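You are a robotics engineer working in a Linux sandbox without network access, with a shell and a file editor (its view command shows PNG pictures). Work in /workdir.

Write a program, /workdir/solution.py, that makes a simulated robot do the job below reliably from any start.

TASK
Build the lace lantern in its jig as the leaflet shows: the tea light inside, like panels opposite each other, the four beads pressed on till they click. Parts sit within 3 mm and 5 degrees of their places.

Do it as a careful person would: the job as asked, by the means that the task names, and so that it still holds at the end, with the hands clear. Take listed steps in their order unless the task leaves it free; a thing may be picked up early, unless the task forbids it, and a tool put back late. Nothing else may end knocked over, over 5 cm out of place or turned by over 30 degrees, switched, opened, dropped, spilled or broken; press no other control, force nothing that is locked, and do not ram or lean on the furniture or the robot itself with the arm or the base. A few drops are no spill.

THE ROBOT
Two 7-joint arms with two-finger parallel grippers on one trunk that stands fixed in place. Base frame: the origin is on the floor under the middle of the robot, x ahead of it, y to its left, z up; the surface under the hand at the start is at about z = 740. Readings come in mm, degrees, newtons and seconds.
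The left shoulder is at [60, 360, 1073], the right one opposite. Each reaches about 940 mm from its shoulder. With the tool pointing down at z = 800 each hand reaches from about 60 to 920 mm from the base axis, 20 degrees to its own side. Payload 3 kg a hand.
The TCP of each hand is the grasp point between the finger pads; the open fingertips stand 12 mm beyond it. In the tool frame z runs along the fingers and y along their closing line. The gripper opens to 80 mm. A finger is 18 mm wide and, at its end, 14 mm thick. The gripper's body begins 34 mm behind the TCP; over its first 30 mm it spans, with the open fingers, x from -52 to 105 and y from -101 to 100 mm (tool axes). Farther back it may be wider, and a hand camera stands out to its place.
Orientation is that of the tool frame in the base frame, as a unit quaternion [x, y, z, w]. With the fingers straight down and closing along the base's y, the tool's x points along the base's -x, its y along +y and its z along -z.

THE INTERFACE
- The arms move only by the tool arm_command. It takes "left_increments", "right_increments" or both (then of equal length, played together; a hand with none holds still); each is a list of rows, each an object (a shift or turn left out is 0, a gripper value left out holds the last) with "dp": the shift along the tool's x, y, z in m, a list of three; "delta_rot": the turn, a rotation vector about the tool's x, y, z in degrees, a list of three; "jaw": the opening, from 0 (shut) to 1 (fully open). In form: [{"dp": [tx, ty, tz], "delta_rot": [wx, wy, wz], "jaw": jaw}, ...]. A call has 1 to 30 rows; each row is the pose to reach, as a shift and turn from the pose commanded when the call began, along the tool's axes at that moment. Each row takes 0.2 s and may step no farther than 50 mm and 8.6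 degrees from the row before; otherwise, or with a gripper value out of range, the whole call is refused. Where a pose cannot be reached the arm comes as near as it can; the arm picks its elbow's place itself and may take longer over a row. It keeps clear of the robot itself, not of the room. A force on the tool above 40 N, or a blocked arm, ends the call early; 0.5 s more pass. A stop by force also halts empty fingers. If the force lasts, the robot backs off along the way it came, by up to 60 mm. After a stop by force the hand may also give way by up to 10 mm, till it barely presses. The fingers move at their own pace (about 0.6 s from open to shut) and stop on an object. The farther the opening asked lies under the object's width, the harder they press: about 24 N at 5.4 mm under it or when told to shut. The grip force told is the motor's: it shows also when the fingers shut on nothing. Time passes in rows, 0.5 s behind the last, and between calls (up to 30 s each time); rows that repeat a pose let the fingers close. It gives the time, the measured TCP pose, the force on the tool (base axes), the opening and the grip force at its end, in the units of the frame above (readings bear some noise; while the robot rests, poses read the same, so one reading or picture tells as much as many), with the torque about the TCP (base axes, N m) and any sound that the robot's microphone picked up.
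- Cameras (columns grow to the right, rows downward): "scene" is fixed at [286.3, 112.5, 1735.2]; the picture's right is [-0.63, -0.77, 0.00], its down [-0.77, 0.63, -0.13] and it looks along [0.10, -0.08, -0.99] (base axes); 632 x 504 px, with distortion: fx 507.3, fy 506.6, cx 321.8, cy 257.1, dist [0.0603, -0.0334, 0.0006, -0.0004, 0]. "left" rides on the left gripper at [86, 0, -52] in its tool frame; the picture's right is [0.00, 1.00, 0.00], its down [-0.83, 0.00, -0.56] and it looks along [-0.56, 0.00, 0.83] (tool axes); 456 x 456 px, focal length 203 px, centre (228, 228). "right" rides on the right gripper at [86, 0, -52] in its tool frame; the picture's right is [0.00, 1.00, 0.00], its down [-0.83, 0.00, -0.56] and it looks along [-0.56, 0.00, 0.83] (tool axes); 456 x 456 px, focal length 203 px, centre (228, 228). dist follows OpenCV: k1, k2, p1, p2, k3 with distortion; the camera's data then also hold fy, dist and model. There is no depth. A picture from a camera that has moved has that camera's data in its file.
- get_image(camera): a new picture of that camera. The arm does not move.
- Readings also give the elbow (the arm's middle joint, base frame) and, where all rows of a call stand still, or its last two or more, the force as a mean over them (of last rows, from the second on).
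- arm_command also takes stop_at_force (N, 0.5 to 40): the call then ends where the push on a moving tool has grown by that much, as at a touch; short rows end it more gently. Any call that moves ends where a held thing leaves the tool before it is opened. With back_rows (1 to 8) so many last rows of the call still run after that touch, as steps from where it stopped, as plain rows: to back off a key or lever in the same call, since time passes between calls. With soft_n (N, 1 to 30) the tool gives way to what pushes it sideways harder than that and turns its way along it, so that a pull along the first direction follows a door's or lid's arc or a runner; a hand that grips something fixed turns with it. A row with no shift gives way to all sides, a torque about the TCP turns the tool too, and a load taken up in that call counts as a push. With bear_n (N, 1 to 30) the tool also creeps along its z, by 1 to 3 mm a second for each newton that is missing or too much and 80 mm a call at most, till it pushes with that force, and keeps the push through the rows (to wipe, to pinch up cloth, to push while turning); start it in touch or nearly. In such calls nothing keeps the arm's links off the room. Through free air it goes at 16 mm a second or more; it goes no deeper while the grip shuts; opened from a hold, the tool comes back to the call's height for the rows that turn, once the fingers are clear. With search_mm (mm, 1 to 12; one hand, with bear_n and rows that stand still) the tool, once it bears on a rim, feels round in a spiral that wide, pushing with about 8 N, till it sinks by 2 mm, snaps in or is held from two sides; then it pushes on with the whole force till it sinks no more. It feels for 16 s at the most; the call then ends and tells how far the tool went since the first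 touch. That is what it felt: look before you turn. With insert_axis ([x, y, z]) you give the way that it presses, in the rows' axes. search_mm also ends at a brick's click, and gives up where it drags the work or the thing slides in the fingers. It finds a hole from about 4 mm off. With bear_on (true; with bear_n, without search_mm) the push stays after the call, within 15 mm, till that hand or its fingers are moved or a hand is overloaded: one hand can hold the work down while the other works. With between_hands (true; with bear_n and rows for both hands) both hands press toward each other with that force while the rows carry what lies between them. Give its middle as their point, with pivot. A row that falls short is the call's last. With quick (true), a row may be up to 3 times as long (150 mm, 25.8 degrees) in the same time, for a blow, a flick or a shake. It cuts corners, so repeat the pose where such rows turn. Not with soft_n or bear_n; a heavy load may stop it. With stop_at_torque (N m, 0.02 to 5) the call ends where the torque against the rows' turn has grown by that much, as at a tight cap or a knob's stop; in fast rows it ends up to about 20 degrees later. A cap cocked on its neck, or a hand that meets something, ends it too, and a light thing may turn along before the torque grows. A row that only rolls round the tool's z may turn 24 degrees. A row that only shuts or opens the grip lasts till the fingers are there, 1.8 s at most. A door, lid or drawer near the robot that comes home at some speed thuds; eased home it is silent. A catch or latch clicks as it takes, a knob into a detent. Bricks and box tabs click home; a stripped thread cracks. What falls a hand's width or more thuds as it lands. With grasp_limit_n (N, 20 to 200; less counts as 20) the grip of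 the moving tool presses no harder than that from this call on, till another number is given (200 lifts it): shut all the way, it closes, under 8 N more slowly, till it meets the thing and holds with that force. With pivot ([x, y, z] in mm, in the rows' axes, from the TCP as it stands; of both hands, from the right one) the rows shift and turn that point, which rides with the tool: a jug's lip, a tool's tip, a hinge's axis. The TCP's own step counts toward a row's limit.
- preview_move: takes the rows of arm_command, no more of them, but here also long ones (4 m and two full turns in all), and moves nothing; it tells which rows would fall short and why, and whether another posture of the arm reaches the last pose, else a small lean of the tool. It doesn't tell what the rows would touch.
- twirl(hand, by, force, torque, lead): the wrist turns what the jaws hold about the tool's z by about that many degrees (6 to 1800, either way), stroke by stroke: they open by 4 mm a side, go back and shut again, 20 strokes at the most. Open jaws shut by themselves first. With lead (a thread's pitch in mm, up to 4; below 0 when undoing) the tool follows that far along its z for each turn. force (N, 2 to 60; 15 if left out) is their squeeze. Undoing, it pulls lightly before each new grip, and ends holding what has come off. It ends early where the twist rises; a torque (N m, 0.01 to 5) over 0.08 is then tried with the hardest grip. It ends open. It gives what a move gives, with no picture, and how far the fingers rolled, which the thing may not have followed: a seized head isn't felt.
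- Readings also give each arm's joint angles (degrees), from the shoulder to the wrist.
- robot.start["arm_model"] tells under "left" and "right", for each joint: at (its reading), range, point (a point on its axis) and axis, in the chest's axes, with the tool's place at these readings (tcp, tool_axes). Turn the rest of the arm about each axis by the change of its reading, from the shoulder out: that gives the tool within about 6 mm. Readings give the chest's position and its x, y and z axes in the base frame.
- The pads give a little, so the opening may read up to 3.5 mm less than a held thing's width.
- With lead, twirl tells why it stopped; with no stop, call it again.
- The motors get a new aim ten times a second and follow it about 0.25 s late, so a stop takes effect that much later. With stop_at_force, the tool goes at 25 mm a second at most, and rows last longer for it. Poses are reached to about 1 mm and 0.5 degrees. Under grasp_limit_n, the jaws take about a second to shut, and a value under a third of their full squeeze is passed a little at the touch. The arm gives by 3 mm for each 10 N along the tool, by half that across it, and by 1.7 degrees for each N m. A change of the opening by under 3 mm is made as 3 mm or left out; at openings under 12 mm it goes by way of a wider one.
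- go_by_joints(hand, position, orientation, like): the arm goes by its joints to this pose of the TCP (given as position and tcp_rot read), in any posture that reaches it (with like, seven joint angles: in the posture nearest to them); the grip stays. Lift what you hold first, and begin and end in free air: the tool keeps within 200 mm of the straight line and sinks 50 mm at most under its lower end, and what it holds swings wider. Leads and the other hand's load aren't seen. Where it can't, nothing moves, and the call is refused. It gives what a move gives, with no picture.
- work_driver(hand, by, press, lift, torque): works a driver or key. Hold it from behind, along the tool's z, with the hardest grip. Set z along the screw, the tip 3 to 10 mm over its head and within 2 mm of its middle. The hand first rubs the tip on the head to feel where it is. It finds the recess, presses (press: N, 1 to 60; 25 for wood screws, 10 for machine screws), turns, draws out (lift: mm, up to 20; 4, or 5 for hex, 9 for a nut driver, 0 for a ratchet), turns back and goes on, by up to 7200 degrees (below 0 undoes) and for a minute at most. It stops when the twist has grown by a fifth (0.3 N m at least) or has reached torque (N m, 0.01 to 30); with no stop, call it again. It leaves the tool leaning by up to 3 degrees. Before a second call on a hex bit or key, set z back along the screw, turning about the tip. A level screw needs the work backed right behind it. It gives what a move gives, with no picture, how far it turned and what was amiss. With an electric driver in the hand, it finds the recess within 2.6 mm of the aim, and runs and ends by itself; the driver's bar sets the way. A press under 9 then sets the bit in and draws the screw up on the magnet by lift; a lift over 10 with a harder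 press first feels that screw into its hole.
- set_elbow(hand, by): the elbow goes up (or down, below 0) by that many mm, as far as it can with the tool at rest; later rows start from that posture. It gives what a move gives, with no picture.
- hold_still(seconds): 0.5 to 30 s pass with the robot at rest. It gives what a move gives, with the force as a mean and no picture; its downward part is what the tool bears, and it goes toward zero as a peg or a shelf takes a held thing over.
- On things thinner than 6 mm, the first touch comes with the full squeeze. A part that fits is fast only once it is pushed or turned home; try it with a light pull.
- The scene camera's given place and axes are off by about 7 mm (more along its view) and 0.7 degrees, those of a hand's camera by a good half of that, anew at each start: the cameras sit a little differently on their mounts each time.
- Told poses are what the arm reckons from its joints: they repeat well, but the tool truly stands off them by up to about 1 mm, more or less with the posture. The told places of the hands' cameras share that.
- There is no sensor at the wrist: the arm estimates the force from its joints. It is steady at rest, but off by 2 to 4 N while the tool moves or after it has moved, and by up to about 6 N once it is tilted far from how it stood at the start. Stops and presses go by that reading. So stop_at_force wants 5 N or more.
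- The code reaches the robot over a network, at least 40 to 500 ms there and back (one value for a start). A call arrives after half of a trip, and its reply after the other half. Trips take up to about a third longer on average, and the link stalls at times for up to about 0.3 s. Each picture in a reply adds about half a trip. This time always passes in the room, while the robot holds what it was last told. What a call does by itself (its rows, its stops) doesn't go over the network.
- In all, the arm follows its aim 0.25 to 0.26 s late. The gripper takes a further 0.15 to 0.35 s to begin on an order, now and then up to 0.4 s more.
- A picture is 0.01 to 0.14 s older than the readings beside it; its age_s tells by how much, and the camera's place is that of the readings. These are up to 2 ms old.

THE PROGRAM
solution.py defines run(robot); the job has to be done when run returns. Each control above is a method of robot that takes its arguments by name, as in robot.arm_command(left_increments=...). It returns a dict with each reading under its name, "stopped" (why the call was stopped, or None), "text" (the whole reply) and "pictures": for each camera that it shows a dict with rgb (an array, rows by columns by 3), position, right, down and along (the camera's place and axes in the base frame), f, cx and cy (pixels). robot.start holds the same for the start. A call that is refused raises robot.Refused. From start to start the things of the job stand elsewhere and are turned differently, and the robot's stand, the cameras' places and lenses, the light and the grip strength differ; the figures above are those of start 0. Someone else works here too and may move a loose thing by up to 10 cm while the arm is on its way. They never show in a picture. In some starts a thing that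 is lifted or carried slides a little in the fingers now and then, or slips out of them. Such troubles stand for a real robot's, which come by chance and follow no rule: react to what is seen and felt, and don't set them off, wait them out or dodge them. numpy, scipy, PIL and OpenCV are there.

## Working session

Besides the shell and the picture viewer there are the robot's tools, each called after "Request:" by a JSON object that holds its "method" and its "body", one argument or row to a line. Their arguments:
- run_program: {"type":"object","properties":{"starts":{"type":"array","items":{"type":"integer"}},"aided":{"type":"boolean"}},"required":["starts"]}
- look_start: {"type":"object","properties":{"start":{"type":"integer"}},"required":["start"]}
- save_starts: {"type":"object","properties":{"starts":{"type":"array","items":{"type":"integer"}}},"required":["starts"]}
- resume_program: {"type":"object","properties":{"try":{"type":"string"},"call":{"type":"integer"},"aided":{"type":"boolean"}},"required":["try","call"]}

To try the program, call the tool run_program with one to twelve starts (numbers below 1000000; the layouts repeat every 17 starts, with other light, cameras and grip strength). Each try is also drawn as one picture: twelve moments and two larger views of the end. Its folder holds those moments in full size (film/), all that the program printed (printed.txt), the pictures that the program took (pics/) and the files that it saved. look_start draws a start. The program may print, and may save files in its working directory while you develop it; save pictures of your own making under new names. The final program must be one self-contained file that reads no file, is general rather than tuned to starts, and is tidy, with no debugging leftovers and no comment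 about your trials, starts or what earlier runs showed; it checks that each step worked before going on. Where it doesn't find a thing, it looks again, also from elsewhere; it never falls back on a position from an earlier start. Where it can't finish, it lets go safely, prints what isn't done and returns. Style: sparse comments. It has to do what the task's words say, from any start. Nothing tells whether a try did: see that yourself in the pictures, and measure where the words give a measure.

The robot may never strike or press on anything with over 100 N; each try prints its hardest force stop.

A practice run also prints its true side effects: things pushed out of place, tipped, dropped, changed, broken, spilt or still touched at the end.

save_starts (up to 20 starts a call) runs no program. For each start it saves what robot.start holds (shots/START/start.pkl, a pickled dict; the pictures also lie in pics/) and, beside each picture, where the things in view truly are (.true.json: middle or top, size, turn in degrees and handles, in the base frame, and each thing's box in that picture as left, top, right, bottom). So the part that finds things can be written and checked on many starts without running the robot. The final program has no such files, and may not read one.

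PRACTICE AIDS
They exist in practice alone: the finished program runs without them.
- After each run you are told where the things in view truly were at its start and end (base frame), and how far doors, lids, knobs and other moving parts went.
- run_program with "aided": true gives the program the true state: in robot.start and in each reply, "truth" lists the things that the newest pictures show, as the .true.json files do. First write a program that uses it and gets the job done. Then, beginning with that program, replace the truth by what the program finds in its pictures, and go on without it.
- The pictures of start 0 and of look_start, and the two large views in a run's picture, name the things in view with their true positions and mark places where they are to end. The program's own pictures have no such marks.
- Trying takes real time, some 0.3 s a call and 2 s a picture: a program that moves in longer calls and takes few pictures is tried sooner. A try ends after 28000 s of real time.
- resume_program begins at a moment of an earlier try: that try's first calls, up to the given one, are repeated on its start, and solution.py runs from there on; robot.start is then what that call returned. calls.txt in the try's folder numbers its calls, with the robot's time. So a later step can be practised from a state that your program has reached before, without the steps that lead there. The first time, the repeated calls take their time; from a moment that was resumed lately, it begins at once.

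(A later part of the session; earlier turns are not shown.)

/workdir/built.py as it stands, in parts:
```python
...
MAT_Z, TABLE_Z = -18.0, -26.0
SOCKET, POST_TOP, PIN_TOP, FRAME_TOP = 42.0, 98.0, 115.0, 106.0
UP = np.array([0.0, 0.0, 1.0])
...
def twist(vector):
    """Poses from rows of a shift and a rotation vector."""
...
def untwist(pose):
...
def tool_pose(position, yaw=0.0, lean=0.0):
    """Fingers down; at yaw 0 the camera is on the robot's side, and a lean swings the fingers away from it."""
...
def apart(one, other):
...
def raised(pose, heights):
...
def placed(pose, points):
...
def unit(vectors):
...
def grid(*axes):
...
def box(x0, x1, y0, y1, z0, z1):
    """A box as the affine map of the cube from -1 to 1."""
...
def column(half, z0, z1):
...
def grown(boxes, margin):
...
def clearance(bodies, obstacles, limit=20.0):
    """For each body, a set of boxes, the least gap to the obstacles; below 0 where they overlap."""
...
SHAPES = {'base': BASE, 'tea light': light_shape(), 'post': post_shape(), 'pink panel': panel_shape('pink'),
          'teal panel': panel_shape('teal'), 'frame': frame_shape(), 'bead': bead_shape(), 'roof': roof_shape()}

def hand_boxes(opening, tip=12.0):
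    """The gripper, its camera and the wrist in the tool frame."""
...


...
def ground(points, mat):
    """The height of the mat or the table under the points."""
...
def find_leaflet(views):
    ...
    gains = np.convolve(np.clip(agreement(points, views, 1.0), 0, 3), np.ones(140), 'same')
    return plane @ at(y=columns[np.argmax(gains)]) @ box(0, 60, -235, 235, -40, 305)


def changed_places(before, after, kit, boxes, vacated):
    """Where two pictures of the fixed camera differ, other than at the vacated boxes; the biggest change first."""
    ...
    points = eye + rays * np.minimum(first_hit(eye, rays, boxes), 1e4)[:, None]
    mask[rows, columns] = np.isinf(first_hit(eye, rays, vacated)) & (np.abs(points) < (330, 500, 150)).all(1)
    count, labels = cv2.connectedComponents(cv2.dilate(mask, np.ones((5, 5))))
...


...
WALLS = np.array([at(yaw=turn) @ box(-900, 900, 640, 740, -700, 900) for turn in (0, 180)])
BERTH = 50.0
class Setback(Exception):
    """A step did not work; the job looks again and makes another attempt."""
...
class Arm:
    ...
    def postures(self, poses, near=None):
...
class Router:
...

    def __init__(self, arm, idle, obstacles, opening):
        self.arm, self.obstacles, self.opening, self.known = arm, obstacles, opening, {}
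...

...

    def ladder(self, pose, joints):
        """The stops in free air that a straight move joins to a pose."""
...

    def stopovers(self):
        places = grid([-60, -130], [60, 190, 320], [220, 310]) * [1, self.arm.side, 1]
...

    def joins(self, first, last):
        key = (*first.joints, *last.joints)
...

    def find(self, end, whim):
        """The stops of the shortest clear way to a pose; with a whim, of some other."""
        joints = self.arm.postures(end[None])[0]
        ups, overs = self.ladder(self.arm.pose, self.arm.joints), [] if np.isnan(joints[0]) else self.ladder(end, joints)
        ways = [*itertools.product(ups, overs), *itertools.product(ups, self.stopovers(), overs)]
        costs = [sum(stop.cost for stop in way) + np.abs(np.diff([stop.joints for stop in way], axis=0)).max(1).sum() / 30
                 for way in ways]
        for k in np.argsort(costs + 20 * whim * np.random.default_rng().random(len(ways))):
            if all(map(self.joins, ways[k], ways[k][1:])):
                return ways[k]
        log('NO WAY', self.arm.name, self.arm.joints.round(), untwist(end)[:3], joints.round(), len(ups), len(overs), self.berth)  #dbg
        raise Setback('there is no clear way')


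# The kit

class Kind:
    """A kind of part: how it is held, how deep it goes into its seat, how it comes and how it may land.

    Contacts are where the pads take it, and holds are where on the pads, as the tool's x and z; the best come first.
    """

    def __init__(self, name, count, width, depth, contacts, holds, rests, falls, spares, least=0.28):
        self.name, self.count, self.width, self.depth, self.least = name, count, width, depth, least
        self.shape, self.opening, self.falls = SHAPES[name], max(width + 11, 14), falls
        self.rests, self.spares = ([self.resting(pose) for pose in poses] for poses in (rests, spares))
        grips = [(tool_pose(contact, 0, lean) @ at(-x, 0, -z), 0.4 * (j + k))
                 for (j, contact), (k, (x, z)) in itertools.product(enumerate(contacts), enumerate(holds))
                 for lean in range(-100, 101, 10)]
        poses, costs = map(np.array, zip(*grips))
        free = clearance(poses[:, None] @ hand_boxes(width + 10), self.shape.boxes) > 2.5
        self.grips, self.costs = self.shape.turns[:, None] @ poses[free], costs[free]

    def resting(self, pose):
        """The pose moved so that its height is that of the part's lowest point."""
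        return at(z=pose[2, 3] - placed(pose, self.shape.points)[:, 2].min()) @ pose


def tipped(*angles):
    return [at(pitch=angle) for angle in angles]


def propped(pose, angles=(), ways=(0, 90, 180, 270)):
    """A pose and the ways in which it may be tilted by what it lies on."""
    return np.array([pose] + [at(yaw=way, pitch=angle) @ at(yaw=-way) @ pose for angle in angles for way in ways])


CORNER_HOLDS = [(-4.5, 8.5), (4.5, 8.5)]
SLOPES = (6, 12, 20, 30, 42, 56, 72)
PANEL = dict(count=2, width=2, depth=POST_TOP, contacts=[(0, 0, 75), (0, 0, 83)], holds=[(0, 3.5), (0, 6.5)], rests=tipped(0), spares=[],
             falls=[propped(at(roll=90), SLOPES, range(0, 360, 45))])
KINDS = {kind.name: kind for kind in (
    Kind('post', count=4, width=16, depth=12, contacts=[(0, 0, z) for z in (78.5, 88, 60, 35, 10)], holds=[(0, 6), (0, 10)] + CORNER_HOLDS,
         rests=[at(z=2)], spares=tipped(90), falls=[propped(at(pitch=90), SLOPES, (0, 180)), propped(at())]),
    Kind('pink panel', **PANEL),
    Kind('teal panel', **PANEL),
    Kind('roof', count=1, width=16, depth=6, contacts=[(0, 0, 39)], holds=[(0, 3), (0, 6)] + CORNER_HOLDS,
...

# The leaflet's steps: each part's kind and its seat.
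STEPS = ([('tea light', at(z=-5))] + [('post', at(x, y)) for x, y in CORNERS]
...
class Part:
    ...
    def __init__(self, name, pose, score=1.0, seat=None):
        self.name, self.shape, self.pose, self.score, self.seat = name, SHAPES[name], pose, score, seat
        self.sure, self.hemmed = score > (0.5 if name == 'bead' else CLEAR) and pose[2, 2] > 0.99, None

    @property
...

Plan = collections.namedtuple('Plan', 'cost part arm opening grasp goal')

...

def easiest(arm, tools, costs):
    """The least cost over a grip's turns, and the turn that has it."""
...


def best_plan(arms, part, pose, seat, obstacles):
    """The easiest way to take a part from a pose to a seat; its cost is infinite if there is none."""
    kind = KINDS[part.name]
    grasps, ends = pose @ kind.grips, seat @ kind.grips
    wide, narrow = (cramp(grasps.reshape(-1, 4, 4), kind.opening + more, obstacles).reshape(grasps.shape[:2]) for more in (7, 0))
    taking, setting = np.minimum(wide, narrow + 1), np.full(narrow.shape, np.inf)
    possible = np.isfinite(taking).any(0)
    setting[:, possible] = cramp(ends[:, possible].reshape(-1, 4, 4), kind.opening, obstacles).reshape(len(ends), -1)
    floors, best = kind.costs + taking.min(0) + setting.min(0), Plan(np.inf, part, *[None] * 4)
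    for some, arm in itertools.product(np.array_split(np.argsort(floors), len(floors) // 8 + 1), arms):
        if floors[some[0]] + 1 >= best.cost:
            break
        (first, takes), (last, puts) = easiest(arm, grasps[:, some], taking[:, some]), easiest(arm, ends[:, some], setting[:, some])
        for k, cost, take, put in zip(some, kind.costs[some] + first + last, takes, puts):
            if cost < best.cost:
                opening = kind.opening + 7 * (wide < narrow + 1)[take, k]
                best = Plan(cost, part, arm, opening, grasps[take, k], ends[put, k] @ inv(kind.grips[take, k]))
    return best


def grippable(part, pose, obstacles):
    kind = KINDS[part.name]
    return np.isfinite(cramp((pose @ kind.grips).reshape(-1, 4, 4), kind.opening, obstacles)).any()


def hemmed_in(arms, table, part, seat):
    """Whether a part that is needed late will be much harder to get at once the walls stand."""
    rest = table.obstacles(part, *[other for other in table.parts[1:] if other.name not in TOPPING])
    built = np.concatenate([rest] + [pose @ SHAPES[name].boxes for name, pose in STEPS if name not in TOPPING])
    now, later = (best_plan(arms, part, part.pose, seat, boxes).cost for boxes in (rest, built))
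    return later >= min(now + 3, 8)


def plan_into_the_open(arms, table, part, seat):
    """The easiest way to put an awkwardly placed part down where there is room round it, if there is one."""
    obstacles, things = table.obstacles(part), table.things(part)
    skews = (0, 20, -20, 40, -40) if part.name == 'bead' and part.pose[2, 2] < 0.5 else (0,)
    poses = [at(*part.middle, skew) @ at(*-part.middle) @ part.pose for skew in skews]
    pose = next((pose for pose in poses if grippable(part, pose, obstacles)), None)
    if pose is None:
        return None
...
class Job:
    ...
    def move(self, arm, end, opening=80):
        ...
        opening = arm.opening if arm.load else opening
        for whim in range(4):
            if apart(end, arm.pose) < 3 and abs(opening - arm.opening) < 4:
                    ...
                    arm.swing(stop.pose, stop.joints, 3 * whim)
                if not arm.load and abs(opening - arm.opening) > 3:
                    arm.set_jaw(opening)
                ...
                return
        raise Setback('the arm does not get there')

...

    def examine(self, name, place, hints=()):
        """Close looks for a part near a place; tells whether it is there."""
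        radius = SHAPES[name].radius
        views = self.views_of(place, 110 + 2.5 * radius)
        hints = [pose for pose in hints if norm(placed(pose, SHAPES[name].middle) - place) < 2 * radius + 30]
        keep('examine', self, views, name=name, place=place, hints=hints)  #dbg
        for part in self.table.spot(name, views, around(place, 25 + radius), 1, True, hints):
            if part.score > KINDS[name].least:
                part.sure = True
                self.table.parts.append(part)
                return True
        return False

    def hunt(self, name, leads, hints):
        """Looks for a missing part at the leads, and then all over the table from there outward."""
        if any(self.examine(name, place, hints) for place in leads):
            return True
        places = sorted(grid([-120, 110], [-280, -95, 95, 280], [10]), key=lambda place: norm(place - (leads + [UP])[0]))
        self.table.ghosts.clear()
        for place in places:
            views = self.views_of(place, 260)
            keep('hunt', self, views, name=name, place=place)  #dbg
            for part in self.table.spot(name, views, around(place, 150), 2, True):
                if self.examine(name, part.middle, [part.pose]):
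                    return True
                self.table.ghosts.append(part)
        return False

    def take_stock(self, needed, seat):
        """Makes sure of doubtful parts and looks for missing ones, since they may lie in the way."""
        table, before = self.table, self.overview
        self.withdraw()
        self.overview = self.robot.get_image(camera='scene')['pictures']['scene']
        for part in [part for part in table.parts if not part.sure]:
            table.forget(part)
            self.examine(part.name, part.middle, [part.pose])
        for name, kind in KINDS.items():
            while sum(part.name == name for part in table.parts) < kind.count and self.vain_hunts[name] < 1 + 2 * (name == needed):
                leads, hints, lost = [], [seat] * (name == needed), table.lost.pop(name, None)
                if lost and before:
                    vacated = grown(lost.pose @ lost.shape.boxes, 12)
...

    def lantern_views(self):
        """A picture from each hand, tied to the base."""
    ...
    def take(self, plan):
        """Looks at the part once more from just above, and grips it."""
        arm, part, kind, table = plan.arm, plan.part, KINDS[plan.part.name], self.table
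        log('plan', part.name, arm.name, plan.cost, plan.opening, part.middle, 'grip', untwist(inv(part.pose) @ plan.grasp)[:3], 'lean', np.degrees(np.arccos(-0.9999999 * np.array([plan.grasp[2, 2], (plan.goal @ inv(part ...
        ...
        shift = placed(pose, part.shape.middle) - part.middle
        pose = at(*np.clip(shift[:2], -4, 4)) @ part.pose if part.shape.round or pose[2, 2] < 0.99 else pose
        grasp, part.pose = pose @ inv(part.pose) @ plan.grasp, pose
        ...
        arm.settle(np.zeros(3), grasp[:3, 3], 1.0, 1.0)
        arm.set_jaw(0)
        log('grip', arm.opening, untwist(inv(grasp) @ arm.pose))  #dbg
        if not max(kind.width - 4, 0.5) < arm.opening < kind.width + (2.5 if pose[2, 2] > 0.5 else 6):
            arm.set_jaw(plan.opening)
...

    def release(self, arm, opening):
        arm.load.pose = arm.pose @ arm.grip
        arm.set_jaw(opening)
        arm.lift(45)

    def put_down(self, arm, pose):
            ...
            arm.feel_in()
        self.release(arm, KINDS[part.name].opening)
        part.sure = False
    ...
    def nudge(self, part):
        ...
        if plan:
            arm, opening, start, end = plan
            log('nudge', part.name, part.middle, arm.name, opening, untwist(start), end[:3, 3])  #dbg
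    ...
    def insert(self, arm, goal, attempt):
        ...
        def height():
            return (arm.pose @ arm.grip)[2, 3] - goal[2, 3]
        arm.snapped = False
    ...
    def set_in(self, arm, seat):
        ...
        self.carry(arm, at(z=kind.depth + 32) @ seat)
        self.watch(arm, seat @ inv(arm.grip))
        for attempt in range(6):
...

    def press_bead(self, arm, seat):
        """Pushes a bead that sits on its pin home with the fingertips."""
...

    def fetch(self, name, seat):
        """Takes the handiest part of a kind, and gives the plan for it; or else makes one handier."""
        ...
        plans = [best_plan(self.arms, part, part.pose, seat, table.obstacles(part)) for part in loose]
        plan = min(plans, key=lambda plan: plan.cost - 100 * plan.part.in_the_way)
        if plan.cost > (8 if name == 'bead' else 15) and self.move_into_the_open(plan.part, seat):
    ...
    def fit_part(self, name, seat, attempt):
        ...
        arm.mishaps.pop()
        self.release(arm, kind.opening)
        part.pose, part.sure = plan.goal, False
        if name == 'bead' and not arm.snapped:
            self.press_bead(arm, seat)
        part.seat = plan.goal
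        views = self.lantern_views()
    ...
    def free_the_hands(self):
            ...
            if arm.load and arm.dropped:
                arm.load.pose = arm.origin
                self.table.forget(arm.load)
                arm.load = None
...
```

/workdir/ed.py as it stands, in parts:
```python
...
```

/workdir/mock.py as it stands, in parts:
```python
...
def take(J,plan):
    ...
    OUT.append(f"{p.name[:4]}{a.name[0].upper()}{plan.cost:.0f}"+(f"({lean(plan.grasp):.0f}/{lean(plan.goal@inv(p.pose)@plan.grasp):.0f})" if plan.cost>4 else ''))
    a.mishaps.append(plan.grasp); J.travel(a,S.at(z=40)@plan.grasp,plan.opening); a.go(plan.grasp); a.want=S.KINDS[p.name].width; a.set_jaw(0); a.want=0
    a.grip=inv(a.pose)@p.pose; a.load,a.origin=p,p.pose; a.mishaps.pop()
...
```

```bash
cd /workdir && python3 lg.py '027_start23' | head -24; python3 lg.py '027_start24' | head -70;  python3 lg.py '027_start27'; python3 lg.py '027_start32'
```

```text
## 027_start23
49 spot bead 0.48@174,52,-18,-111,28,111 0.40@158,59,-18,13,89,-13
60 spot bead 0.34@-198,-33,-26,-0,0,0 0.34@-198,-33,-26,-0,0,-0
72 INJECT tea light 0.3 [-66.9 67.2 79.6]
75 SETBACK tea light it slipped out of the fingers
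79 hunt tea light [-116.1 111.1 1.3]
87 spot tea light 0.61@-121,126,2,34,88,-43 0.20@-110,113,-18,0,-0,13
87 into the open tea light [-108.1 111.7 1.1] None
87 nudge tea light [-108.1 111.7 1.1] left 0 [-80.3 111.7 -3. 0. 180. -0. ] [-105.3 111.7 -3. ]
107 spot tea light 0.65@-143,112,2,27,89,-36 0.61@-143,112,2,32,86,-30
107 into the open tea light [-128.6 100.0 1.2] None
107 nudge tea light [-128.6 100.0 1.2] left 0 [-112.5 72.2 -3. 90. 155.8 -0. ] [-125.0 93.9 -3. ]
128 spot tea light 0.64@-157,116,2,6,91,-16 0.61@-157,116,1,9,91,-12
128 into the open tea light [-138.9 111.4 1.1] None
128 nudge tea light [-138.9 111.4 1.1] left 0 [-138.9 79.2 -3. 127.2 127.2 -0. ] [-138.9 104.2 -3. ]
148 spot tea light 0.64@-159,130,1,-4,91,-6 0.61@-159,130,1,4,91,2
148 into the open tea light [-140.4 129.3 1.1 ] None
148 nudge tea light [-140.4 129.3 1.1 ] left 0 [-113.5 113.8 -3. 46.5 173.8 -0. ] [-135.2 126.3 -3. ]
169 spot tea light 0.62@-173,130,1,-19,90,8 0.58@-173,130,1,-14,91,12
169 into the open tea light [-155.2 135.8 1. ] None
169 nudge tea light [-155.2 135.8 1. ] left 0 [-175.6 100.5 -3. 155.8 90. -0. ] [-163.1 122.1 -3. ]
189 spot tea light 0.60@-169,141,1,-36,87,36 0.45@-170,143,1,-33,86,23
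189 into the open tea light [-156.0 154.9 0.7] None
189 nudge tea light [-156.0 154.9 0.7] left 20 [-196.8 137.9 -3. 0. 180. 0. ] [-171.8 137.9 -3. ]
## 027_start24
46 spot bead 0.49@-189,-56,-18,-0,0,-0 0.49@-189,-56,-18,-0,0,0
59 INJECT tea light 0.5 [-36.3 43.5 57.5]
62 SETBACK tea light it slipped out of the fingers
67 hunt tea light [-24.7 20.4 -0. ] [-68.7 80.3 -18. ] [-95.6 106.1 1.3]
77 spot tea light 0.38@-23,25,0,-0,-0,13 0.11@-3,-0,-5,0,0,0
230 STOPPED left stopped in row 3 (left hand): it sank and bears again, or is held from two sides; the commanded pose is now th [-
230 searched -1.4 [-0.7 -2.8 -1.4 -0.5 0.1 -0.2]
431 SETBACK bead it is no longer where it was
436 hunt bead [-163.1 -33.8 -18. ] [-174.3 24.8 -8.2]
445 spot bead 0.67@-171,-29,-18,-0,-0,-0 0.65@-171,-29,-17,0,1,0
527 INJECT bead 0.7 [-76.7 48.2 150.9]
528 HEARD [heard: thud]
530 SETBACK bead it slipped out of the fingers
534 hunt bead [-66.7 44.3 -18. ] [-163.8 82.2 -8.2]
545 spot bead 0.65@-76,48,-18,1,-3,0 0.64@-77,48,-18,-0,0,-0
545 into the open bead [-76.8 48.2 -7.8] None
545 SETBACK bead the hand cannot get at it
558 spot bead 0.68@-76,48,-18,0,-3,0 0.65@-77,48,-17,-1,-1,0
558 into the open bead [-76.7 48.1 -7.8] None
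558 SETBACK bead the hand cannot get at it
572 spot bead 0.69@-76,48,-18,0,-3,0 0.66@-77,48,-17,-1,-2,0
572 into the open bead [-76.9 48.2 -7.7] None
572 SETBACK bead the hand cannot get at it
586 spot bead 0.67@-76,48,-17,0,-3,0 0.64@-77,48,-17,-0,-2,0
600 spot bead 0.68@-76,48,-17,0,-3,0 0.65@-77,48,-18,-0,0,0
614 spot bead 0.66@-76,48,-17,0,-3,0 0.63@-76,48,-17,-1,-2,0
628 spot bead 0.67@-76,48,-17,0,-3,0 0.63@-77,48,-18,0,-0,0
642 spot bead 0.68@-76,48,-17,0,-3,0 0.66@-77,48,-18,0,0,-0
656 spot bead 0.66@-76,48,-17,0,-3,0 0.65@-77,48,-18,0,-0,-0
670 spot bead 0.66@-76,48,-17,0,-3,0 0.64@-77,48,-18,-0,0,0
684 spot bead 0.67@-76,48,-17,0,-2,0 0.65@-77,48,-18,-0,-0,0
684 into the open bead [-76.7 48.2 -7.7 ] None
698 spot bead 0.69@-77,48,-17,0,-2,0 0.65@-77,48,-17,1,-2,0
712 spot bead 0.68@-76,48,-17,0,-2,0 0.63@-77,48,-18,-0,0,-0
726 spot bead 0.66@-76,48,-17,0,-2,0 0.64@-77,48,-18,-0,0,-0
740 spot bead 0.65@-77,48,-17,0,-2,0 0.63@-77,48,-18,-0,0,-0
742 Not done: bead, roof
742 cpu 134.3 268.99
## 027_start27
45 spot bead 0.36@116,-176,-18,5,80,10 0.32@115,-176,-18,-2,90,2
56 spot bead 0.57@108,171,-18,0,-0,0 0.57@108,171,-18,0,-0,-0
68 INJECT tea light 0.5 [-50.2 33.6 64.2 ]
71 SETBACK tea light it slipped out of the fingers
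75 hunt tea light [-27.9 24.4 0. ] [-107.4 63.8 1.2 ]
85 spot tea light 0.45@-20,25,0,-0,-0,16 0.14@-3,0,-5,0,0,-0
116 into the open bead [ 125.8 -175.5 -16.7] None
140 searched -0.5 [ 1.4 -2.4 -0.5 0.5 0. -0.4 ]
151 into the open bead [ 125.8 -175.5 -16.7] None
185 into the open bead [ 125.8 -175.5 -16.7] None
341 into the open bead [ 125.8 -175.5 -16.7] 4.41
351 INJECT bead 0.7 [-70.2 -30.8 179.9]
352 HEARD [heard: thud]
354 SETBACK teal panel it slipped out of the fingers
358 hunt bead [-187.5 -2.5 -26. ] [ 124.3 -175.4 -16.7]
367 spot bead 0.55@-190,-8,-10,-57,76,58 0.51@-190,-8,-11,-57,72,56
367 into the open bead [-187.5 1.0 -10.0] 10.67
375 REFUSED right it found no way there; nothing moved [ 56. 14. 4. 142. -8. 44. -187.] [ 70. 19. -0. 138. -52. 62. -24.]
397 spot bead 0.71@-152,-16,-18,-0,-0,-0 0.68@-152,-16,-18,-2,1,-0
440 INJECT frame 0.4 [-43.7 130.2 159.5]
441 HEARD [heard: thud]
443 SETBACK frame it slipped out of the fingers
446 hunt frame [-35. 123.1 -18. ] [-105.9 231.2 -18. ] [-178.3 234.1 -18. ] [-110.4 230.1 -6.3]
454 spot frame 0.70@-44,130,-9,-0,-10,0 0.04@-114,232,-10,-0,0,-1
495 INJECT bead 0.5 [ 76.6 -157.6 107.5]
496 HEARD [heard: thud]
498 SETBACK bead it slipped out of the fingers
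501 hunt bead [ 80.6 -162.3 -3.2] [ 68.3 -273.3 -8.2]
510 spot bead 0.49@77,-157,0,4,-0,0 0.05@119,-138,-18,75,65,-75
640 INJECT roof 0.4 [ -6.1 -203.2 100.6]
643 SETBACK roof it slipped out of the fingers
646 hunt roof [ 6.3 -241.2 -18. ] [41.4 -0.2 51.5] [ -82.5 -330.0 5.4]
654 spot roof 0.62@8,-242,-17,0,-0,26 0.59@8,-242,-16,0,-0,25
682 cpu 96.6 372.15
## 027_start32
47 spot bead 0.50@171,-126,-18,-127,1,127 0.50@171,-126,-18,-127,1,127
55 spot bead 0.37@174,-44,-18,126,2,-127 0.34@174,-44,-20,-120,-7,129
85 into the open bead [ -5.8 -121.6 -8.0] None
85 into the open bead [82.9 -0.9 -8.2] 4.21
96 INJECT bead 0.6 [-64.6 17.3 83.1]
99 SETBACK post it slipped out of the fingers
103 hunt bead [-142.2 -0.9 -18. ] [-82.6 237.1 -9.2] [-287.6 114.2 -26. ] [84.3 -0.7 -8.2]
113 spot bead 0.69@-139,19,-10,120,14,-120 0.69@-139,19,-12,117,21,-126
113 into the open bead [ -5.8 -121.6 -8.0] None
113 into the open bead [ 161.0 -125.5 -18.0] 7.32
142 spot bead 0.79@-163,110,-10,38,84,-38 0.77@-163,110,-10,30,85,-46
142 into the open bead [ -5.8 -121.6 -8.0] None
142 into the open bead [164.0 -43.9 -18.0] 11.22
152 INJECT bead 0.8 [-113.7 -66.9 140.3]
153 HEARD [heard: thud]
155 SETBACK post it slipped out of the fingers
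159 hunt bead [-109.2 -92.5 -18. ] [-306.0 223.7 -26. ] [-307.3 201.5 -26. ] [163.2 -44.1 -18.0]
169 spot bead 0.66@-117,-69,-18,0,0,-0 0.63@-118,-69,-19,1,4,-1
169 into the open bead [-148.5 16.4 -10.2] 10.36
194 spot bead 0.72@51,-303,-18,-0,0,0 0.68@51,-303,-19,-1,0,0
194 into the open bead [-156.2 102.8 -9.9] 12.74
222 spot bead 0.78@-160,26,-18,-0,0,-0 0.75@-160,26,-18,-1,1,-0
548 SETBACK bead it is no longer where it was
553 hunt bead [-93.3 -4. -18. ] [27.3 42.6 20.7] [-295.2 212.3 -26. ] [-159.8 25.7 -8.1]
562 spot bead 0.69@-102,17,-18,-0,0,0 0.64@-102,17,-18,-3,3,0
632 nudge bead [ -5.8 -121.6 -8.0] right 40 [ 21.1 -143.6 -3. -127.2 127.2 0. ] [ 21.1 -118.6 -3. ]
650 spot bead 0.70@-5,-102,-18,0,0,0 0.69@-5,-102,-18,0,0,-0
691 INJECT roof 0.5 [ -7.3 -142.7 147.9]
692 HEARD [heard: thud]
694 SETBACK roof it slipped out of the fingers
697 hunt roof [ -25.9 -128.7 -13.1] [ 19.4 -38.9 91.5] [30.6 42.7 82.1] [ -99.8 -317.5 5.7]
705 spot roof 0.49@0,-100,-13,-10,-1,-0
736 cpu 95.3 271.25
```

```bash
cd /workdir && rm -rf src_v5 && cp -r src src_v5 && cat > e2.py <<'E'
from ed import *
between('e','class Kind:','# The leaflet\'s steps','''class Kind:
    """A kind of part: how deep it goes into its seat, how it is held, how it comes, may be laid aside and may land."""

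    def __init__(self, name, count, depth, grips, rests, spares, falls, least=0.28):
        self.name, self.count, self.depth, self.least = name, count, depth, least
        self.shape, self.falls = SHAPES[name], falls
        self.rests, self.spares = ([self.resting(pose) for pose in poses] for poses in (rests, spares))
        hands = np.array([tool @ hand_boxes(width + 10) for tool, _, width in grips])
        tools, self.costs, self.widths = (np.array(each)[clearance(hands, self.shape.boxes) > 2.5] for each in zip(*grips))
        self.grips, self.openings = self.shape.turns[:, None] @ tools, np.clip(self.widths + 11, 14, 80)

    def resting(self, pose):
        """The pose moved so that its height is that of the part's lowest point."""
        return at(z=pose[2, 3] - placed(pose, self.shape.points)[:, 2].min()) @ pose


def pinches(width, contacts, holds, cost=0.0, yaw=0, leans=(*range(-100, 101, 10), -25, 25, -45, 45)):
    """Grips as tool pose, cost and width.

    Contacts are where the pads take the part, and holds are where on the pads, as the tool's x and z; the best come first.
    """
    return [(tool_pose(contact, yaw, lean) @ at(-x, 0, -z), cost + 0.4 * (j + k), width)
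            for (j, contact), (k, (x, z)), lean in itertools.product(enumerate(contacts), enumerate(holds), leans)]


def on_axis(*heights):
    return np.outer(heights, UP)


def tipped(*angles):
    return [at(pitch=angle) for angle in angles]


def propped(pose, angles=(), ways=(0, 90, 180, 270)):
    """A pose and the ways in which it may be tilted by what it lies on."""
    return np.array([pose] + [at(yaw=way, pitch=angle) @ at(yaw=-way) @ pose for angle in angles for way in ways])


def shortfall(width):
    """How far above its seat a part is let go: a panel held by its edges has to slide down the last stretch."""
    return 45.0 * (width > 70)


CORNER_HOLDS = [(-4.5, 8.5), (4.5, 8.5)]
SLOPES = (6, 12, 20, 30, 42, 56, 72)
PANEL = dict(count=2, depth=POST_TOP, rests=tipped(0), spares=[at(roll=90)], falls=[propped(at(roll=90), SLOPES, range(0, 181, 45))],
             grips=pinches(2, on_axis(75, 83), [(0, 3.5), (0, 6.5)])
             + pinches(75, on_axis(86, 60, 35, 10), [(0, 6), (0, 11.8), (-9, 13.4), (9, 13.4)], 3, 90, range(-140, 141, 10)))
KINDS = {kind.name: kind for kind in (
    Kind('post', count=4, depth=12, rests=[at(z=2)], spares=tipped(90), falls=[propped(at(pitch=90), SLOPES, (0, 180)), propped(at())],
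         grips=pinches(16, on_axis(78.5, 88, 60, 35, 10), [(0, 6), (0, 10)] + CORNER_HOLDS, leans=range(-140, 141, 10))),
    Kind('pink panel', **PANEL),
    Kind('teal panel', **PANEL),
    Kind('roof', count=1, depth=6, rests=tipped(0), spares=tipped(0, 25, 45, 122),
         falls=[propped(at(), SLOPES), propped(at(pitch=122), SLOPES[1:4:2])],
         grips=pinches(16, on_axis(39), [(0, 3), (0, 6)] + CORNER_HOLDS, leans=range(-130, 131, 10))
         + pinches(62, [(x, 0, 7) for x in (0, -18, 18)], [(0, 6)], 3, leans=range(-180, 180, 10))),
    Kind('frame', count=1, depth=17, rests=[at(z=8)], spares=tipped(0, 25), falls=[propped(at(), SLOPES, range(0, 360, 45))],
         grips=pinches(27, [(x, 40.5, 4) for x in (0, -16, 16)], [(0, 2), (0, 5), (0, 8), (0, 9.5)] + CORNER_HOLDS)),
    Kind('tea light', count=1, depth=5, rests=tipped(0), spares=tipped(0, 25, 45, 90),
         falls=[propped(at(), SLOPES[1:5]), propped(at(pitch=90)), propped(at(pitch=136))],
         grips=pinches(38, on_axis(12, 9), [(0, 7), (0, 9)] + CORNER_HOLDS, leans=range(-170, 171, 10))),
    Kind('bead', count=4, depth=9, rests=tipped(0, 90), spares=tipped(0, 10, 20, 90), falls=[propped(at()), propped(at(pitch=90))],
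         grips=pinches(16, on_axis(8, 11), [(0, 5.5), (0, 8.5)] + CORNER_HOLDS, leans=(*range(-120, 121, 10), -25, 25)), least=0.24))}

''')
between('e',"Plan = collections.namedtuple","def easiest(",'''Plan = collections.namedtuple('Plan', 'cost part arm width opening grasp goal')


def cramp(tools, openings, obstacles):
    """A cost for the hand's lean and for how little room it has to come straight down; infinite where it has none."""
    sizes, size = np.unique(np.broadcast_to(openings, tools.shape[:-2]), return_inverse=True)
    hands = np.array([hand_boxes(opening, 9.0) for opening in sizes]).reshape(-1, 12, 4, 4)
    lean = np.degrees(np.arccos(np.clip(-tools[..., 2, 2], -1, 1)))
    gaps = np.where((np.abs(tools[..., 2, 1]) < 0.4) & (lean < 95), 12.0, 0.0)
    for height in (0, 8, 22, 45, 80, 115):
        free = gaps > 3.5
        bodies = (at(z=height) @ tools[free])[:, None] @ hands[size.reshape(free.shape)[free]]
        gap = clearance(bodies, obstacles, 12.0 if height else 4.0)
        gaps[free] = np.minimum(gaps[free], gap if height else 12 * (gap > 3.5))
    return np.where(gaps > 3.5, (lean / 25) ** 2 + (12 - gaps) / 4, np.inf)


''')
between('e',"def best_plan(",None,'''def best_plan(arms, part, pose, seat, obstacles):
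    """The easiest way to take a part from a pose to a seat; its cost is infinite if there is none."""
    kind = KINDS[part.name]
    grasps, ends = pose @ kind.grips, raised(seat, shortfall(kind.widths) * (seat[2, 2] > 0.99)) @ kind.grips
    wider = np.minimum(kind.openings + 7, 80)
    wide, narrow = cramp(grasps, wider, obstacles), cramp(grasps, kind.openings, obstacles) + 1
    taking, setting = np.minimum(wide, narrow), np.full(narrow.shape, np.inf)
    possible = np.isfinite(taking).any(0)
    setting[:, possible] = cramp(ends[:, possible], kind.openings[possible], obstacles)
    floors, best = kind.costs + taking.min(0) + setting.min(0), Plan(np.inf, part, *[None] * 5)
    for some, arm in itertools.product(np.array_split(np.argsort(floors), len(floors) // 8 + 1), arms):
        if floors[some[0]] + 1 >= best.cost:
            break
        (first, takes), (last, puts) = easiest(arm, grasps[:, some], taking[:, some]), easiest(arm, ends[:, some], setting[:, some])
        for k, cost, take, put in zip(some, kind.costs[some] + first + last, takes, puts):
            if cost < best.cost:
                opening = wider[k] if wide[take, k] < narrow[take, k] else kind.openings[k]
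                goal = seat @ kind.grips[put, k] @ inv(kind.grips[take, k])
                best = Plan(cost, part, arm, kind.widths[k], opening, grasps[take, k], goal)
    return best


def grippable(arms, part, pose, obstacles):
    kind = KINDS[part.name]
    costs = cramp(pose @ kind.grips, kind.openings, obstacles)
    tools = (pose @ kind.grips)[costs < min(np.sort(costs, None)[:150].max() + 1e-6, 9)]
    return any(np.isfinite(arm.strain(tools, 90)).any() for arm in arms)


def hemmed_in(arms, table, part, seat):
    """Whether a part that is needed late will be much harder to get at once the walls stand."""
    rest = table.obstacles(part, *[other for other in table.parts[1:] if other.name not in TOPPING])
    built = np.concatenate([rest] + [pose @ SHAPES[name].boxes for name, pose in STEPS if name not in TOPPING])
    now, later = (best_plan(arms, part, part.pose, seat, boxes).cost for boxes in (rest, built))
    return later >= min(now + 3, 8)


def open_spots(table, part):
    """Roomy places on the mat: before the jig and at either end."""
    things, spots = table.things(part), grid(np.arange(-150, 80, 20), np.arange(-300, 301, 20), [MAT_Z])
    spots = spots[(ground(1.1 * spots, table.mat) == MAT_Z) & (norm((spots - part.middle)[:, :2], axis=1) > 40)]
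    gaps = clearance((twist(np.c_[spots, 0 * spots]) @ column(1, 0, 150))[:, None], things[things[:, 2, 3] > MAT_Z], 100.0)
    return [spots[np.argmax(gaps - norm(spots[:, :2] - near, axis=1) / 4)] for near in ((-150, 0), (-40, 290), (-40, -290))]


def plan_into_the_open(arms, table, part, seat):
    """The easiest way to put an awkwardly placed part down where there is room, as near to upright as it can be brought."""
    obstacles, spares = table.obstacles(part), KINDS[part.name].spares
    skews = (0, 20, -20, 40, -40) if part.name == 'bead' and part.pose[2, 2] < 0.5 else (0,)
    poses = [at(*part.middle, skew) @ at(*-part.middle) @ part.pose for skew in skews]
    pose = next((pose for pose in poses if grippable(arms, part, pose, obstacles)), None)
    if pose is None:
        return None

    def laid(rest, spot, yaw):
        return at(*spot, yaw) @ at(*-placed(rest, part.shape.middle)[:2]) @ rest

    @functools.cache
    def onward(spot, yaw, upright):
        """What it will take to get the part from there to its seat, or else onto its foot."""
        if upright:
            return best_plan(arms, part, at(*spot), seat, obstacles).cost
        return min(best_plan(arms, part, laid(spares[-1], spot, yaw), goal, obstacles).cost + extra
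                   for goal, extra in [(seat, 2)] + [(laid(rest, spot, yaw), 6) for rest in spares[-2:-1]])

    options = [(np.inf, None)]
    for rest, spot in itertools.product(spares if pose is poses[0] else spares[-1:], open_spots(table, part)):
        upright = rest[2, 2] > 0.5
        for yaw in range(0, 360, 45 if rest[2, 2] < 0.99 else 360):
            target = laid(rest, spot, yaw)
            if clearance((at(z=2) @ target @ part.shape.solid)[None], table.things(part))[0] > 1.5:
                plan = best_plan(arms, part, pose, target, obstacles)
                if np.isfinite(plan.cost):
                    later = min(onward(tuple(spot), yaw * (not upright), upright), 30)
                    options.append((plan.cost + 2 * later, plan._replace(goal=plan.goal @ inv(pose) @ part.pose)))
        if min(cost for cost, _ in options) < 40 - 15 * upright:
            break
    return min(options, key=lambda option: option[0])[1]


def pushes(table, part):
    """Straight pushes that a part has room for: a frame where they meet it, their length and where it gets to."""
    things, shape = table.things(part), part.shape
    for yaw in range(0, 360, 30):
        way = at(*part.middle[:2], 0, yaw)
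        body = placed(inv(way) @ part.pose, shape.filling)
        inertia, ends = (body[:, :2] ** 2).sum(1).mean(), (body[:, 1].min(), body[:, 1].max())
        for aside, length in grid([0] + [0.7 * end for end in ends if abs(end) > 30], (20, 40, 70)):
            shares = np.linspace(0, length, 9) / (inertia + aside ** 2)
            poses = way @ twist(np.outer(shares, [inertia, 0, 0, 0, 0, -np.degrees(aside)])) @ inv(way) @ part.pose
            gaps = clearance((at(z=3) @ poses)[:, None] @ shape.solid, things)
            middle = placed(poses[-1], shape.middle)
            floors = ground(np.array([part.middle, middle, middle + 12 * way[:3, 0]]), table.mat)
            met = body[np.abs(body[:, 1] - aside) < 9]
            if gaps.min() > min(gaps[0], 2.5) - 0.5 and np.ptp(floors) == 0 and middle[0] > WORK_AREA[0] + 40 and len(met):
                x, _, z = met[np.argmin(met @ [1, 0, 0.2])]
                yield way @ at(x, aside, max(z, floors[0])), length, poses[-1]


def plan_nudge(arms, table, part):
    """The easiest push with a finger after which a part can be gripped: arm, opening, start, end and the part's pose."""
    obstacles, options = table.obstacles(part), []
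    ways = grid((0, 20, 40, 60, 80), (-1, 1), (0, -6, 6), range(0, 360, 90), (0, -15, 15, -25, 25))
    fingers = np.array([tool_pose((-16, off, 3 + abs(lean) / 6), turn, lean) @ at(0, side * (opening / 2 + 7), -12)
                        for opening, side, off, turn, lean in ways])
    for contact, length, pose in pushes(table, part):
        starts, shift = contact @ fingers, (length + 7) * contact[:3, 0]
        costs = cramp(starts, ways[:, 0], table.obstacles()) + length / 30 + np.abs(ways) @ [1 / 60, 0, 1 / 4, 0, 0]
        for share in (0.5, 1):
            some = np.isfinite(costs)
            costs[some] += cramp(at(*share * shift) @ starts[some], ways[some, 0], obstacles) / 2
        some = np.argsort(costs)[:min(40, np.isfinite(costs).sum())]
        for arm in arms if len(some) else ():
            totals = costs[some] + arm.strain(starts[some], 90) + arm.strain(at(*shift) @ starts[some])
            k = some[np.argmin(totals)]
            options.append((totals.min(), (arm, ways[k, 0], starts[k], at(*shift) @ starts[k], pose)))
    return next((plan for cost, plan in sorted(options, key=lambda option: option[0])
                 if np.isfinite(cost) and grippable(arms, part, plan[-1], obstacles)), None)
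''')
sub('a','def hand_boxes(opening, tip=12.0):','@functools.lru_cache\ndef hand_boxes(opening, tip=12.0):')
sub('c','box(0, 60, -235, 235, -40, 305)','box(0, 150, -235, 235, -40, 305)')
sub('c','(np.abs(points) < (330, 500, 150)).all(1)','(np.abs(points) < (230, 500, 150)).all(1)')

# router
between('d','    def __init__(self, arm, idle, obstacles, opening):','    def ladder(','''    def __init__(self, arm, idle, obstacles, opening, margin):
        self.arm, self.obstacles, self.opening, self.margin, self.known = arm, obstacles, opening, margin, {}
        self.bounds = np.r_[WALLS, idle.bodies(idle.joints[None], idle.opening)[0]]
        self.berth = clearance(arm.bodies(arm.joints[None], opening), self.bounds, BERTH)[0] - 3
        self.wary = arm.load and arm.load.name == 'bead'

    def room(self, joints):
        """For rows of joint angles, whether the arm is clear of the walls and the other arm, and of all things."""
        bodies = self.arm.bodies(joints, self.opening)
        within = clearance(bodies, self.bounds, BERTH) > self.berth
        return within, within & (clearance(bodies, self.obstacles) > self.margin)

''')
between('d','    def stopovers(self):','    def joins(','''    def stopovers(self, end):
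        places = grid([-60, -130], [60, 190, 320], [220, 310]) * [1, self.arm.side, 1]
        poses = [tool_pose(place, yaw * self.arm.side) for place in places for yaw in (-100, -20)]
        if self.wary:
            ring = [placed(at(yaw=yaw), (150, 0, height)) for yaw in range(0, 360, 30) for height in (140, 190)]
            poses += [at(*place - end[:3, 3]) @ end for place in ring]
        return [Stop(15, pose, joints) for pose, joints in zip(poses, self.arm.postures(np.array(poses))) if np.isfinite(joints[0])]

    def risk(self, way):
        """A cost for taking a bead over the lantern or close round it, where it would be lost if it fell."""
        joints = np.concatenate([np.linspace(first.joints, last.joints, 25) for first, last in zip(way, way[1:])])
        places = (inv(self.arm.kit) @ self.arm.linkage.tools(joints))[:, :2, 3]
        off_middle = np.abs(places[1:]).max(1)
        return norm(np.diff(places, axis=0), axis=1) @ ((off_middle < 95) / 2 + 2 * (off_middle < 38))

''')
between('d','    def find(self, end, whim):',None,'''    def find(self, end, whim):
        """The stops of the shortest clear way to a pose, if there is one; with a whim, of some other."""
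        joints = self.arm.postures(end[None])[0]
        ups, overs = self.ladder(self.arm.pose, self.arm.joints), [] if np.isnan(joints[0]) else self.ladder(end, joints)
        ways, costs = [], []
        for via in [[]] + [[stop] for stop in self.stopovers(end)] if ups and overs else ():
            risk = self.risk([ups[-1], *via, overs[0]]) if self.wary else 0
            for way in ([up, *via, over] for up in ups for over in overs):
                turning = np.abs(np.diff([stop.joints for stop in way], axis=0)).max(1).sum()
                ways.append(way)
                costs.append(risk + sum(stop.cost for stop in way) + turning / 30)
        for k in np.argsort(costs + 20 * whim * np.random.default_rng().random(len(ways))):
            if all(map(self.joins, ways[k], ways[k][1:])):
                return ways[k]
        log('NO WAY', self.arm.name, self.arm.joints.round(), untwist(end)[:3], joints.round(), len(ups), len(overs), self.berth, self.margin)  #dbg
        return None
''')
between('f','        for whim in range(4):','                if not arm.load and abs(opening','''        for whim, margin in ((0, 15), (0, 7), (1, 12), (2, 7)):
            if apart(end, arm.pose) < 3 and abs(opening - arm.opening) < 4:
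                return
            router = Router(arm, self.other(arm), self.table.obstacles(arm.load), max(opening, arm.opening), margin)
            way = router.find(end, whim)
            if not way:
                continue
            with contextlib.suppress(Refusal):
                if way[0].cost:
                    arm.go(way[0].pose, step=30)
                for stop in way[1:]:
                    arm.swing(stop.pose, stop.joints, 3 * (margin < 15))
''')
sub('f',"raise Setback('the arm does not get there')","raise Setback('the arm finds no way there')")

# hunting
between('f','    def examine(self','    def lantern_views(','''    def examine(self, name, place, hints=()):
        """The best match of a part in close looks at a place, if there is any."""
        radius = SHAPES[name].radius
        views = self.views_of(place, 110 + 2.5 * radius)
        hints = [pose for pose in hints if norm(placed(pose, SHAPES[name].middle) - place) < 2 * radius + 30]
        keep('examine', self, views, name=name, place=place, hints=hints)  #dbg
        return self.table.spot(name, views, around(place, 25 + radius), 1, True, hints)

    def sightings(self, name, leads, hints):
        """Matches of a missing part at the leads, and then all over the table from there outward."""
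        for place in leads:
            yield from self.examine(name, place, hints)
        for place in sorted(grid([-120, 110], [-280, -95, 95, 280], [10]), key=lambda place: norm(place - (leads + [UP])[0])):
            views = self.views_of(place, 260)
            keep('hunt', self, views, name=name, place=place)  #dbg
            for part in self.table.spot(name, views, around(place, 150), 2, True):
                yield from self.examine(name, part.middle, [part.pose])

    def admit(self, sightings):
        """Takes the first clear sighting of a part, or else the best fair one; tells whether there was one."""
        seen = self.table.ghosts = []
        for part in sightings:
            seen.append(part)
            if part.score > CLEAR + 0.03:
                break
        self.table.ghosts = []
        best = max(seen, key=lambda part: part.score, default=None)
        if not best or best.score < KINDS[best.name].least:
            return False
        best.sure = True
        self.table.parts.append(best)
        return True

    def take_stock(self, needed, seat):
        """Makes sure of doubtful parts and looks for missing ones, since they may lie in the way."""
        table, before = self.table, self.overview
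        self.withdraw()
        self.overview = self.robot.get_image(camera='scene')['pictures']['scene']
        for part in [part for part in table.parts if not part.sure]:
            table.parts.remove(part)
            if not self.admit(self.examine(part.name, part.middle, [part.pose])):
                table.forget(part)
        for name, kind in KINDS.items():
            while sum(part.name == name for part in table.parts) < kind.count and self.vain_hunts[name] < 1 + 2 * (name == needed):
                leads, hints, lost = [], [seat] * (name == needed), table.lost.pop(name, None)
                if lost and before:
                    vacated = grown(lost.pose @ lost.shape.boxes, 12)
                    leads = changed_places(before, self.overview, self.arms[0].kit, table.obstacles(), vacated)[:3]
                    leads += lost.trail + [lost.middle]
                    hints.append(lost.pose)
                    keep('leads', self, [], name=name, scenes=(before['number'], self.overview['number']), vacated=vacated)  #dbg
                log('hunt', name, *leads)  #dbg
                leads += [placed(seat, kind.shape.middle)] * (name == needed)
                self.vain_hunts[name] += not self.admit(self.sightings(name, leads, hints))

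''')
sub('e',"and pose[2, 2] > 0.99, None","and pose[2, 2] > 0.99, None\n        self.trail = []")
sub('f',"                arm.load.pose = arm.origin\n","                arm.load.pose, arm.load.trail = arm.origin, [arm.pose[:3, 3] * (1, 1, 0)]\n")

# taking
sub('f',"arm, part, kind, table = plan.arm, plan.part, KINDS[plan.part.name], self.table","arm, part, table = plan.arm, plan.part, self.table")
sub('f',"        arm.set_jaw(0)\n","        if shortfall(plan.width):\n            arm.lower(4.5, 5, 1)\n        arm.set_jaw(0)\n")
sub('f',"max(kind.width - 4, 0.5) < arm.opening < kind.width + (2.5 if pose[2, 2] > 0.5 else 6)","max(plan.width - 4, 0.5) < arm.opening < plan.width + (2.5 if pose[2, 2] > 0.5 else 6)")
sub('f',"pose = at(*np.clip(shift[:2], -4, 4)) @ part.pose if part.shape.round or pose[2, 2] < 0.99 else pose","pose = at(*np.clip(shift[:2], -4, 4)) @ part.pose if part.shape.round or pose[2, 2] < 0.99 else pose")
sub('f',"""    def release(self, arm, opening):
        arm.load.pose = arm.pose @ arm.grip
        arm.set_jaw(opening)""","""    def release(self, arm):
        arm.load.pose = arm.pose @ arm.grip
        arm.set_jaw(max(arm.opening + 12, 14))""")
sub('f',"self.release(arm, KINDS[part.name].opening)","self.release(arm)")
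between('f',"            arm, opening, start, end = plan","            arm.lift(45)\n        return bool(plan)",'''            arm, opening, start, end, pose = plan
            log('nudge', part.name, part.middle, arm.name, opening, untwist(start), end[:3, 3], placed(pose, part.shape.middle))  #dbg
            arm.mishaps.append(start)
            self.travel(arm, at(z=40) @ start, opening)
            if arm.play(arm.path(start, step=5), stop_at_force=7):
                raise Setback('the hand met something')
            if 'panel' in part.name:
                arm.lower(5, 5, 1)
            shift = (end - start)[:3, 3]
            if not arm.play(arm.path(at(*shift) @ arm.pose, step=3), stop_at_force=9):
                part.pose = pose
            arm.go(at(*-3 * unit(shift), ) @ arm.pose)
''')
sub('f',"at(*-3 * unit(shift), )","at(*UP - 3 * unit(shift))")
# insertion
sub('f',"return (arm.pose @ arm.grip)[2, 3] - goal[2, 3]","return (arm.pose @ arm.grip)[2, 3] - goal[2, 3] - shortfall(arm.opening)")
sub('f',"self.watch(arm, seat @ inv(arm.grip))","self.watch(arm, at(z=shortfall(arm.opening)) @ seat @ inv(arm.grip))")
between('f',"    def press_bead(","    def fetch(",'''    def press_home(self, arm, part):
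        """Pushes a bead that sits on its pin, or a panel that stands in its grooves, home with the fingertips."""
        bead, heading = part.name == 'bead', np.degrees(np.arctan2(*part.pose[1::-1, 1]))
        top = placed(part.pose, 2 * part.shape.middle)
        tips = np.array([tool_pose(top + (17 if bead else 17 + shortfall(75)) * UP, heading + yaw) for yaw in range(0, 360, 45 if bead else 180)])
        tip = tips[np.argmin(arm.strain(tips))]
        self.travel(arm, at(z=20) @ tip, 0)
        arm.go(tip, step=8)
        for force in (20, 32) if bead else (7,):
            if not arm.snapped:
                arm.lower(arm.pose[2, 3] - top[2] - 12 + 0.4 * force, force)
        arm.lift(45)

''')
sub('f',"""        self.release(arm, kind.opening)
        part.pose, part.sure = plan.goal, False
        if name == 'bead' and not arm.snapped:
            self.press_bead(arm, seat)
""","""        self.release(arm)
        part.pose, part.sure = plan.goal, False
        if shortfall(plan.width) or (name == 'bead' and not arm.snapped):
            self.press_home(arm, part)
""")
sub('f',"plan.cost - 100 * plan.part.in_the_way)","plan.cost + apart(at(*plan.part.middle), at(*seat[:3, 3])) / 100 * (name == 'bead') - 100 * plan.part.in_the_way)")
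E
python3 e2.py && sed -i "s/a.want=S.KINDS\[p.name\].width/a.want=plan.width/" mock.py && time python3 -c "
from dev import *
for k in S.KINDS.values(): print(k.name,k.grips.shape)" && python3 mock.py 0 4 6 | cut -c1-500
```

```text
post (4, 402, 4, 4)
pink panel (2, 426, 4, 4)
teal panel (2, 426, 4, 4)
roof (4, 100, 4, 4)
frame (4, 94, 4, 4)
tea light (24, 280, 4, 4)
bead (24, 216, 4, 4)
0 19 s {'via': 3, 'swings': 76, 'legs': 97, 'zmax': 306} watch 14 loss 0.0 j5 82.0 
    tea R3 postL2 postL2 postL2 postL2 pinkR2 pinkR2 tealR3 tealR3 framL2 beadL3 beadL4 beadL5(20/20) beadR5(20/20) roofR2
4 29 s {'via': 8, 'swings': 102, 'legs': 130, 'zmax': 310, 'views': 4} watch 14 loss 0.0 j5 104.0 
    tea L3 beadR5(20/20) postL2 postL2 postL2 postL2 pinkR2 pinkR2 tealR3 tealR3 beadR6(10/10) framL2 beadR3 beadR3 beadR4 [nudge bead [ -4. -128. -8.26] right 40.0 [ 23. -154.56 -3. -127.28 127.28 0. ] [ 23. -127.56 -3. ] [ -4. -108. -8.26]] beadR4(10/10) roofR2
6 19 s {'via': 3, 'swings': 98, 'legs': 125, 'zmax': 321, 'views': 4} watch 14 loss 0.7 j5 109.0 
    tea L2 beadL5(10/10) beadR10(20/50) postL2 postL2 postL2 postL2 pinkR2 pinkR2 tealR3 tealR3 beadR7(20/20) framL2 beadR2 beadR3 beadL3 beadL5(10/10) roofR2
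real	0m0.864s
user	0m0.605s
sys	0m0.091s
```

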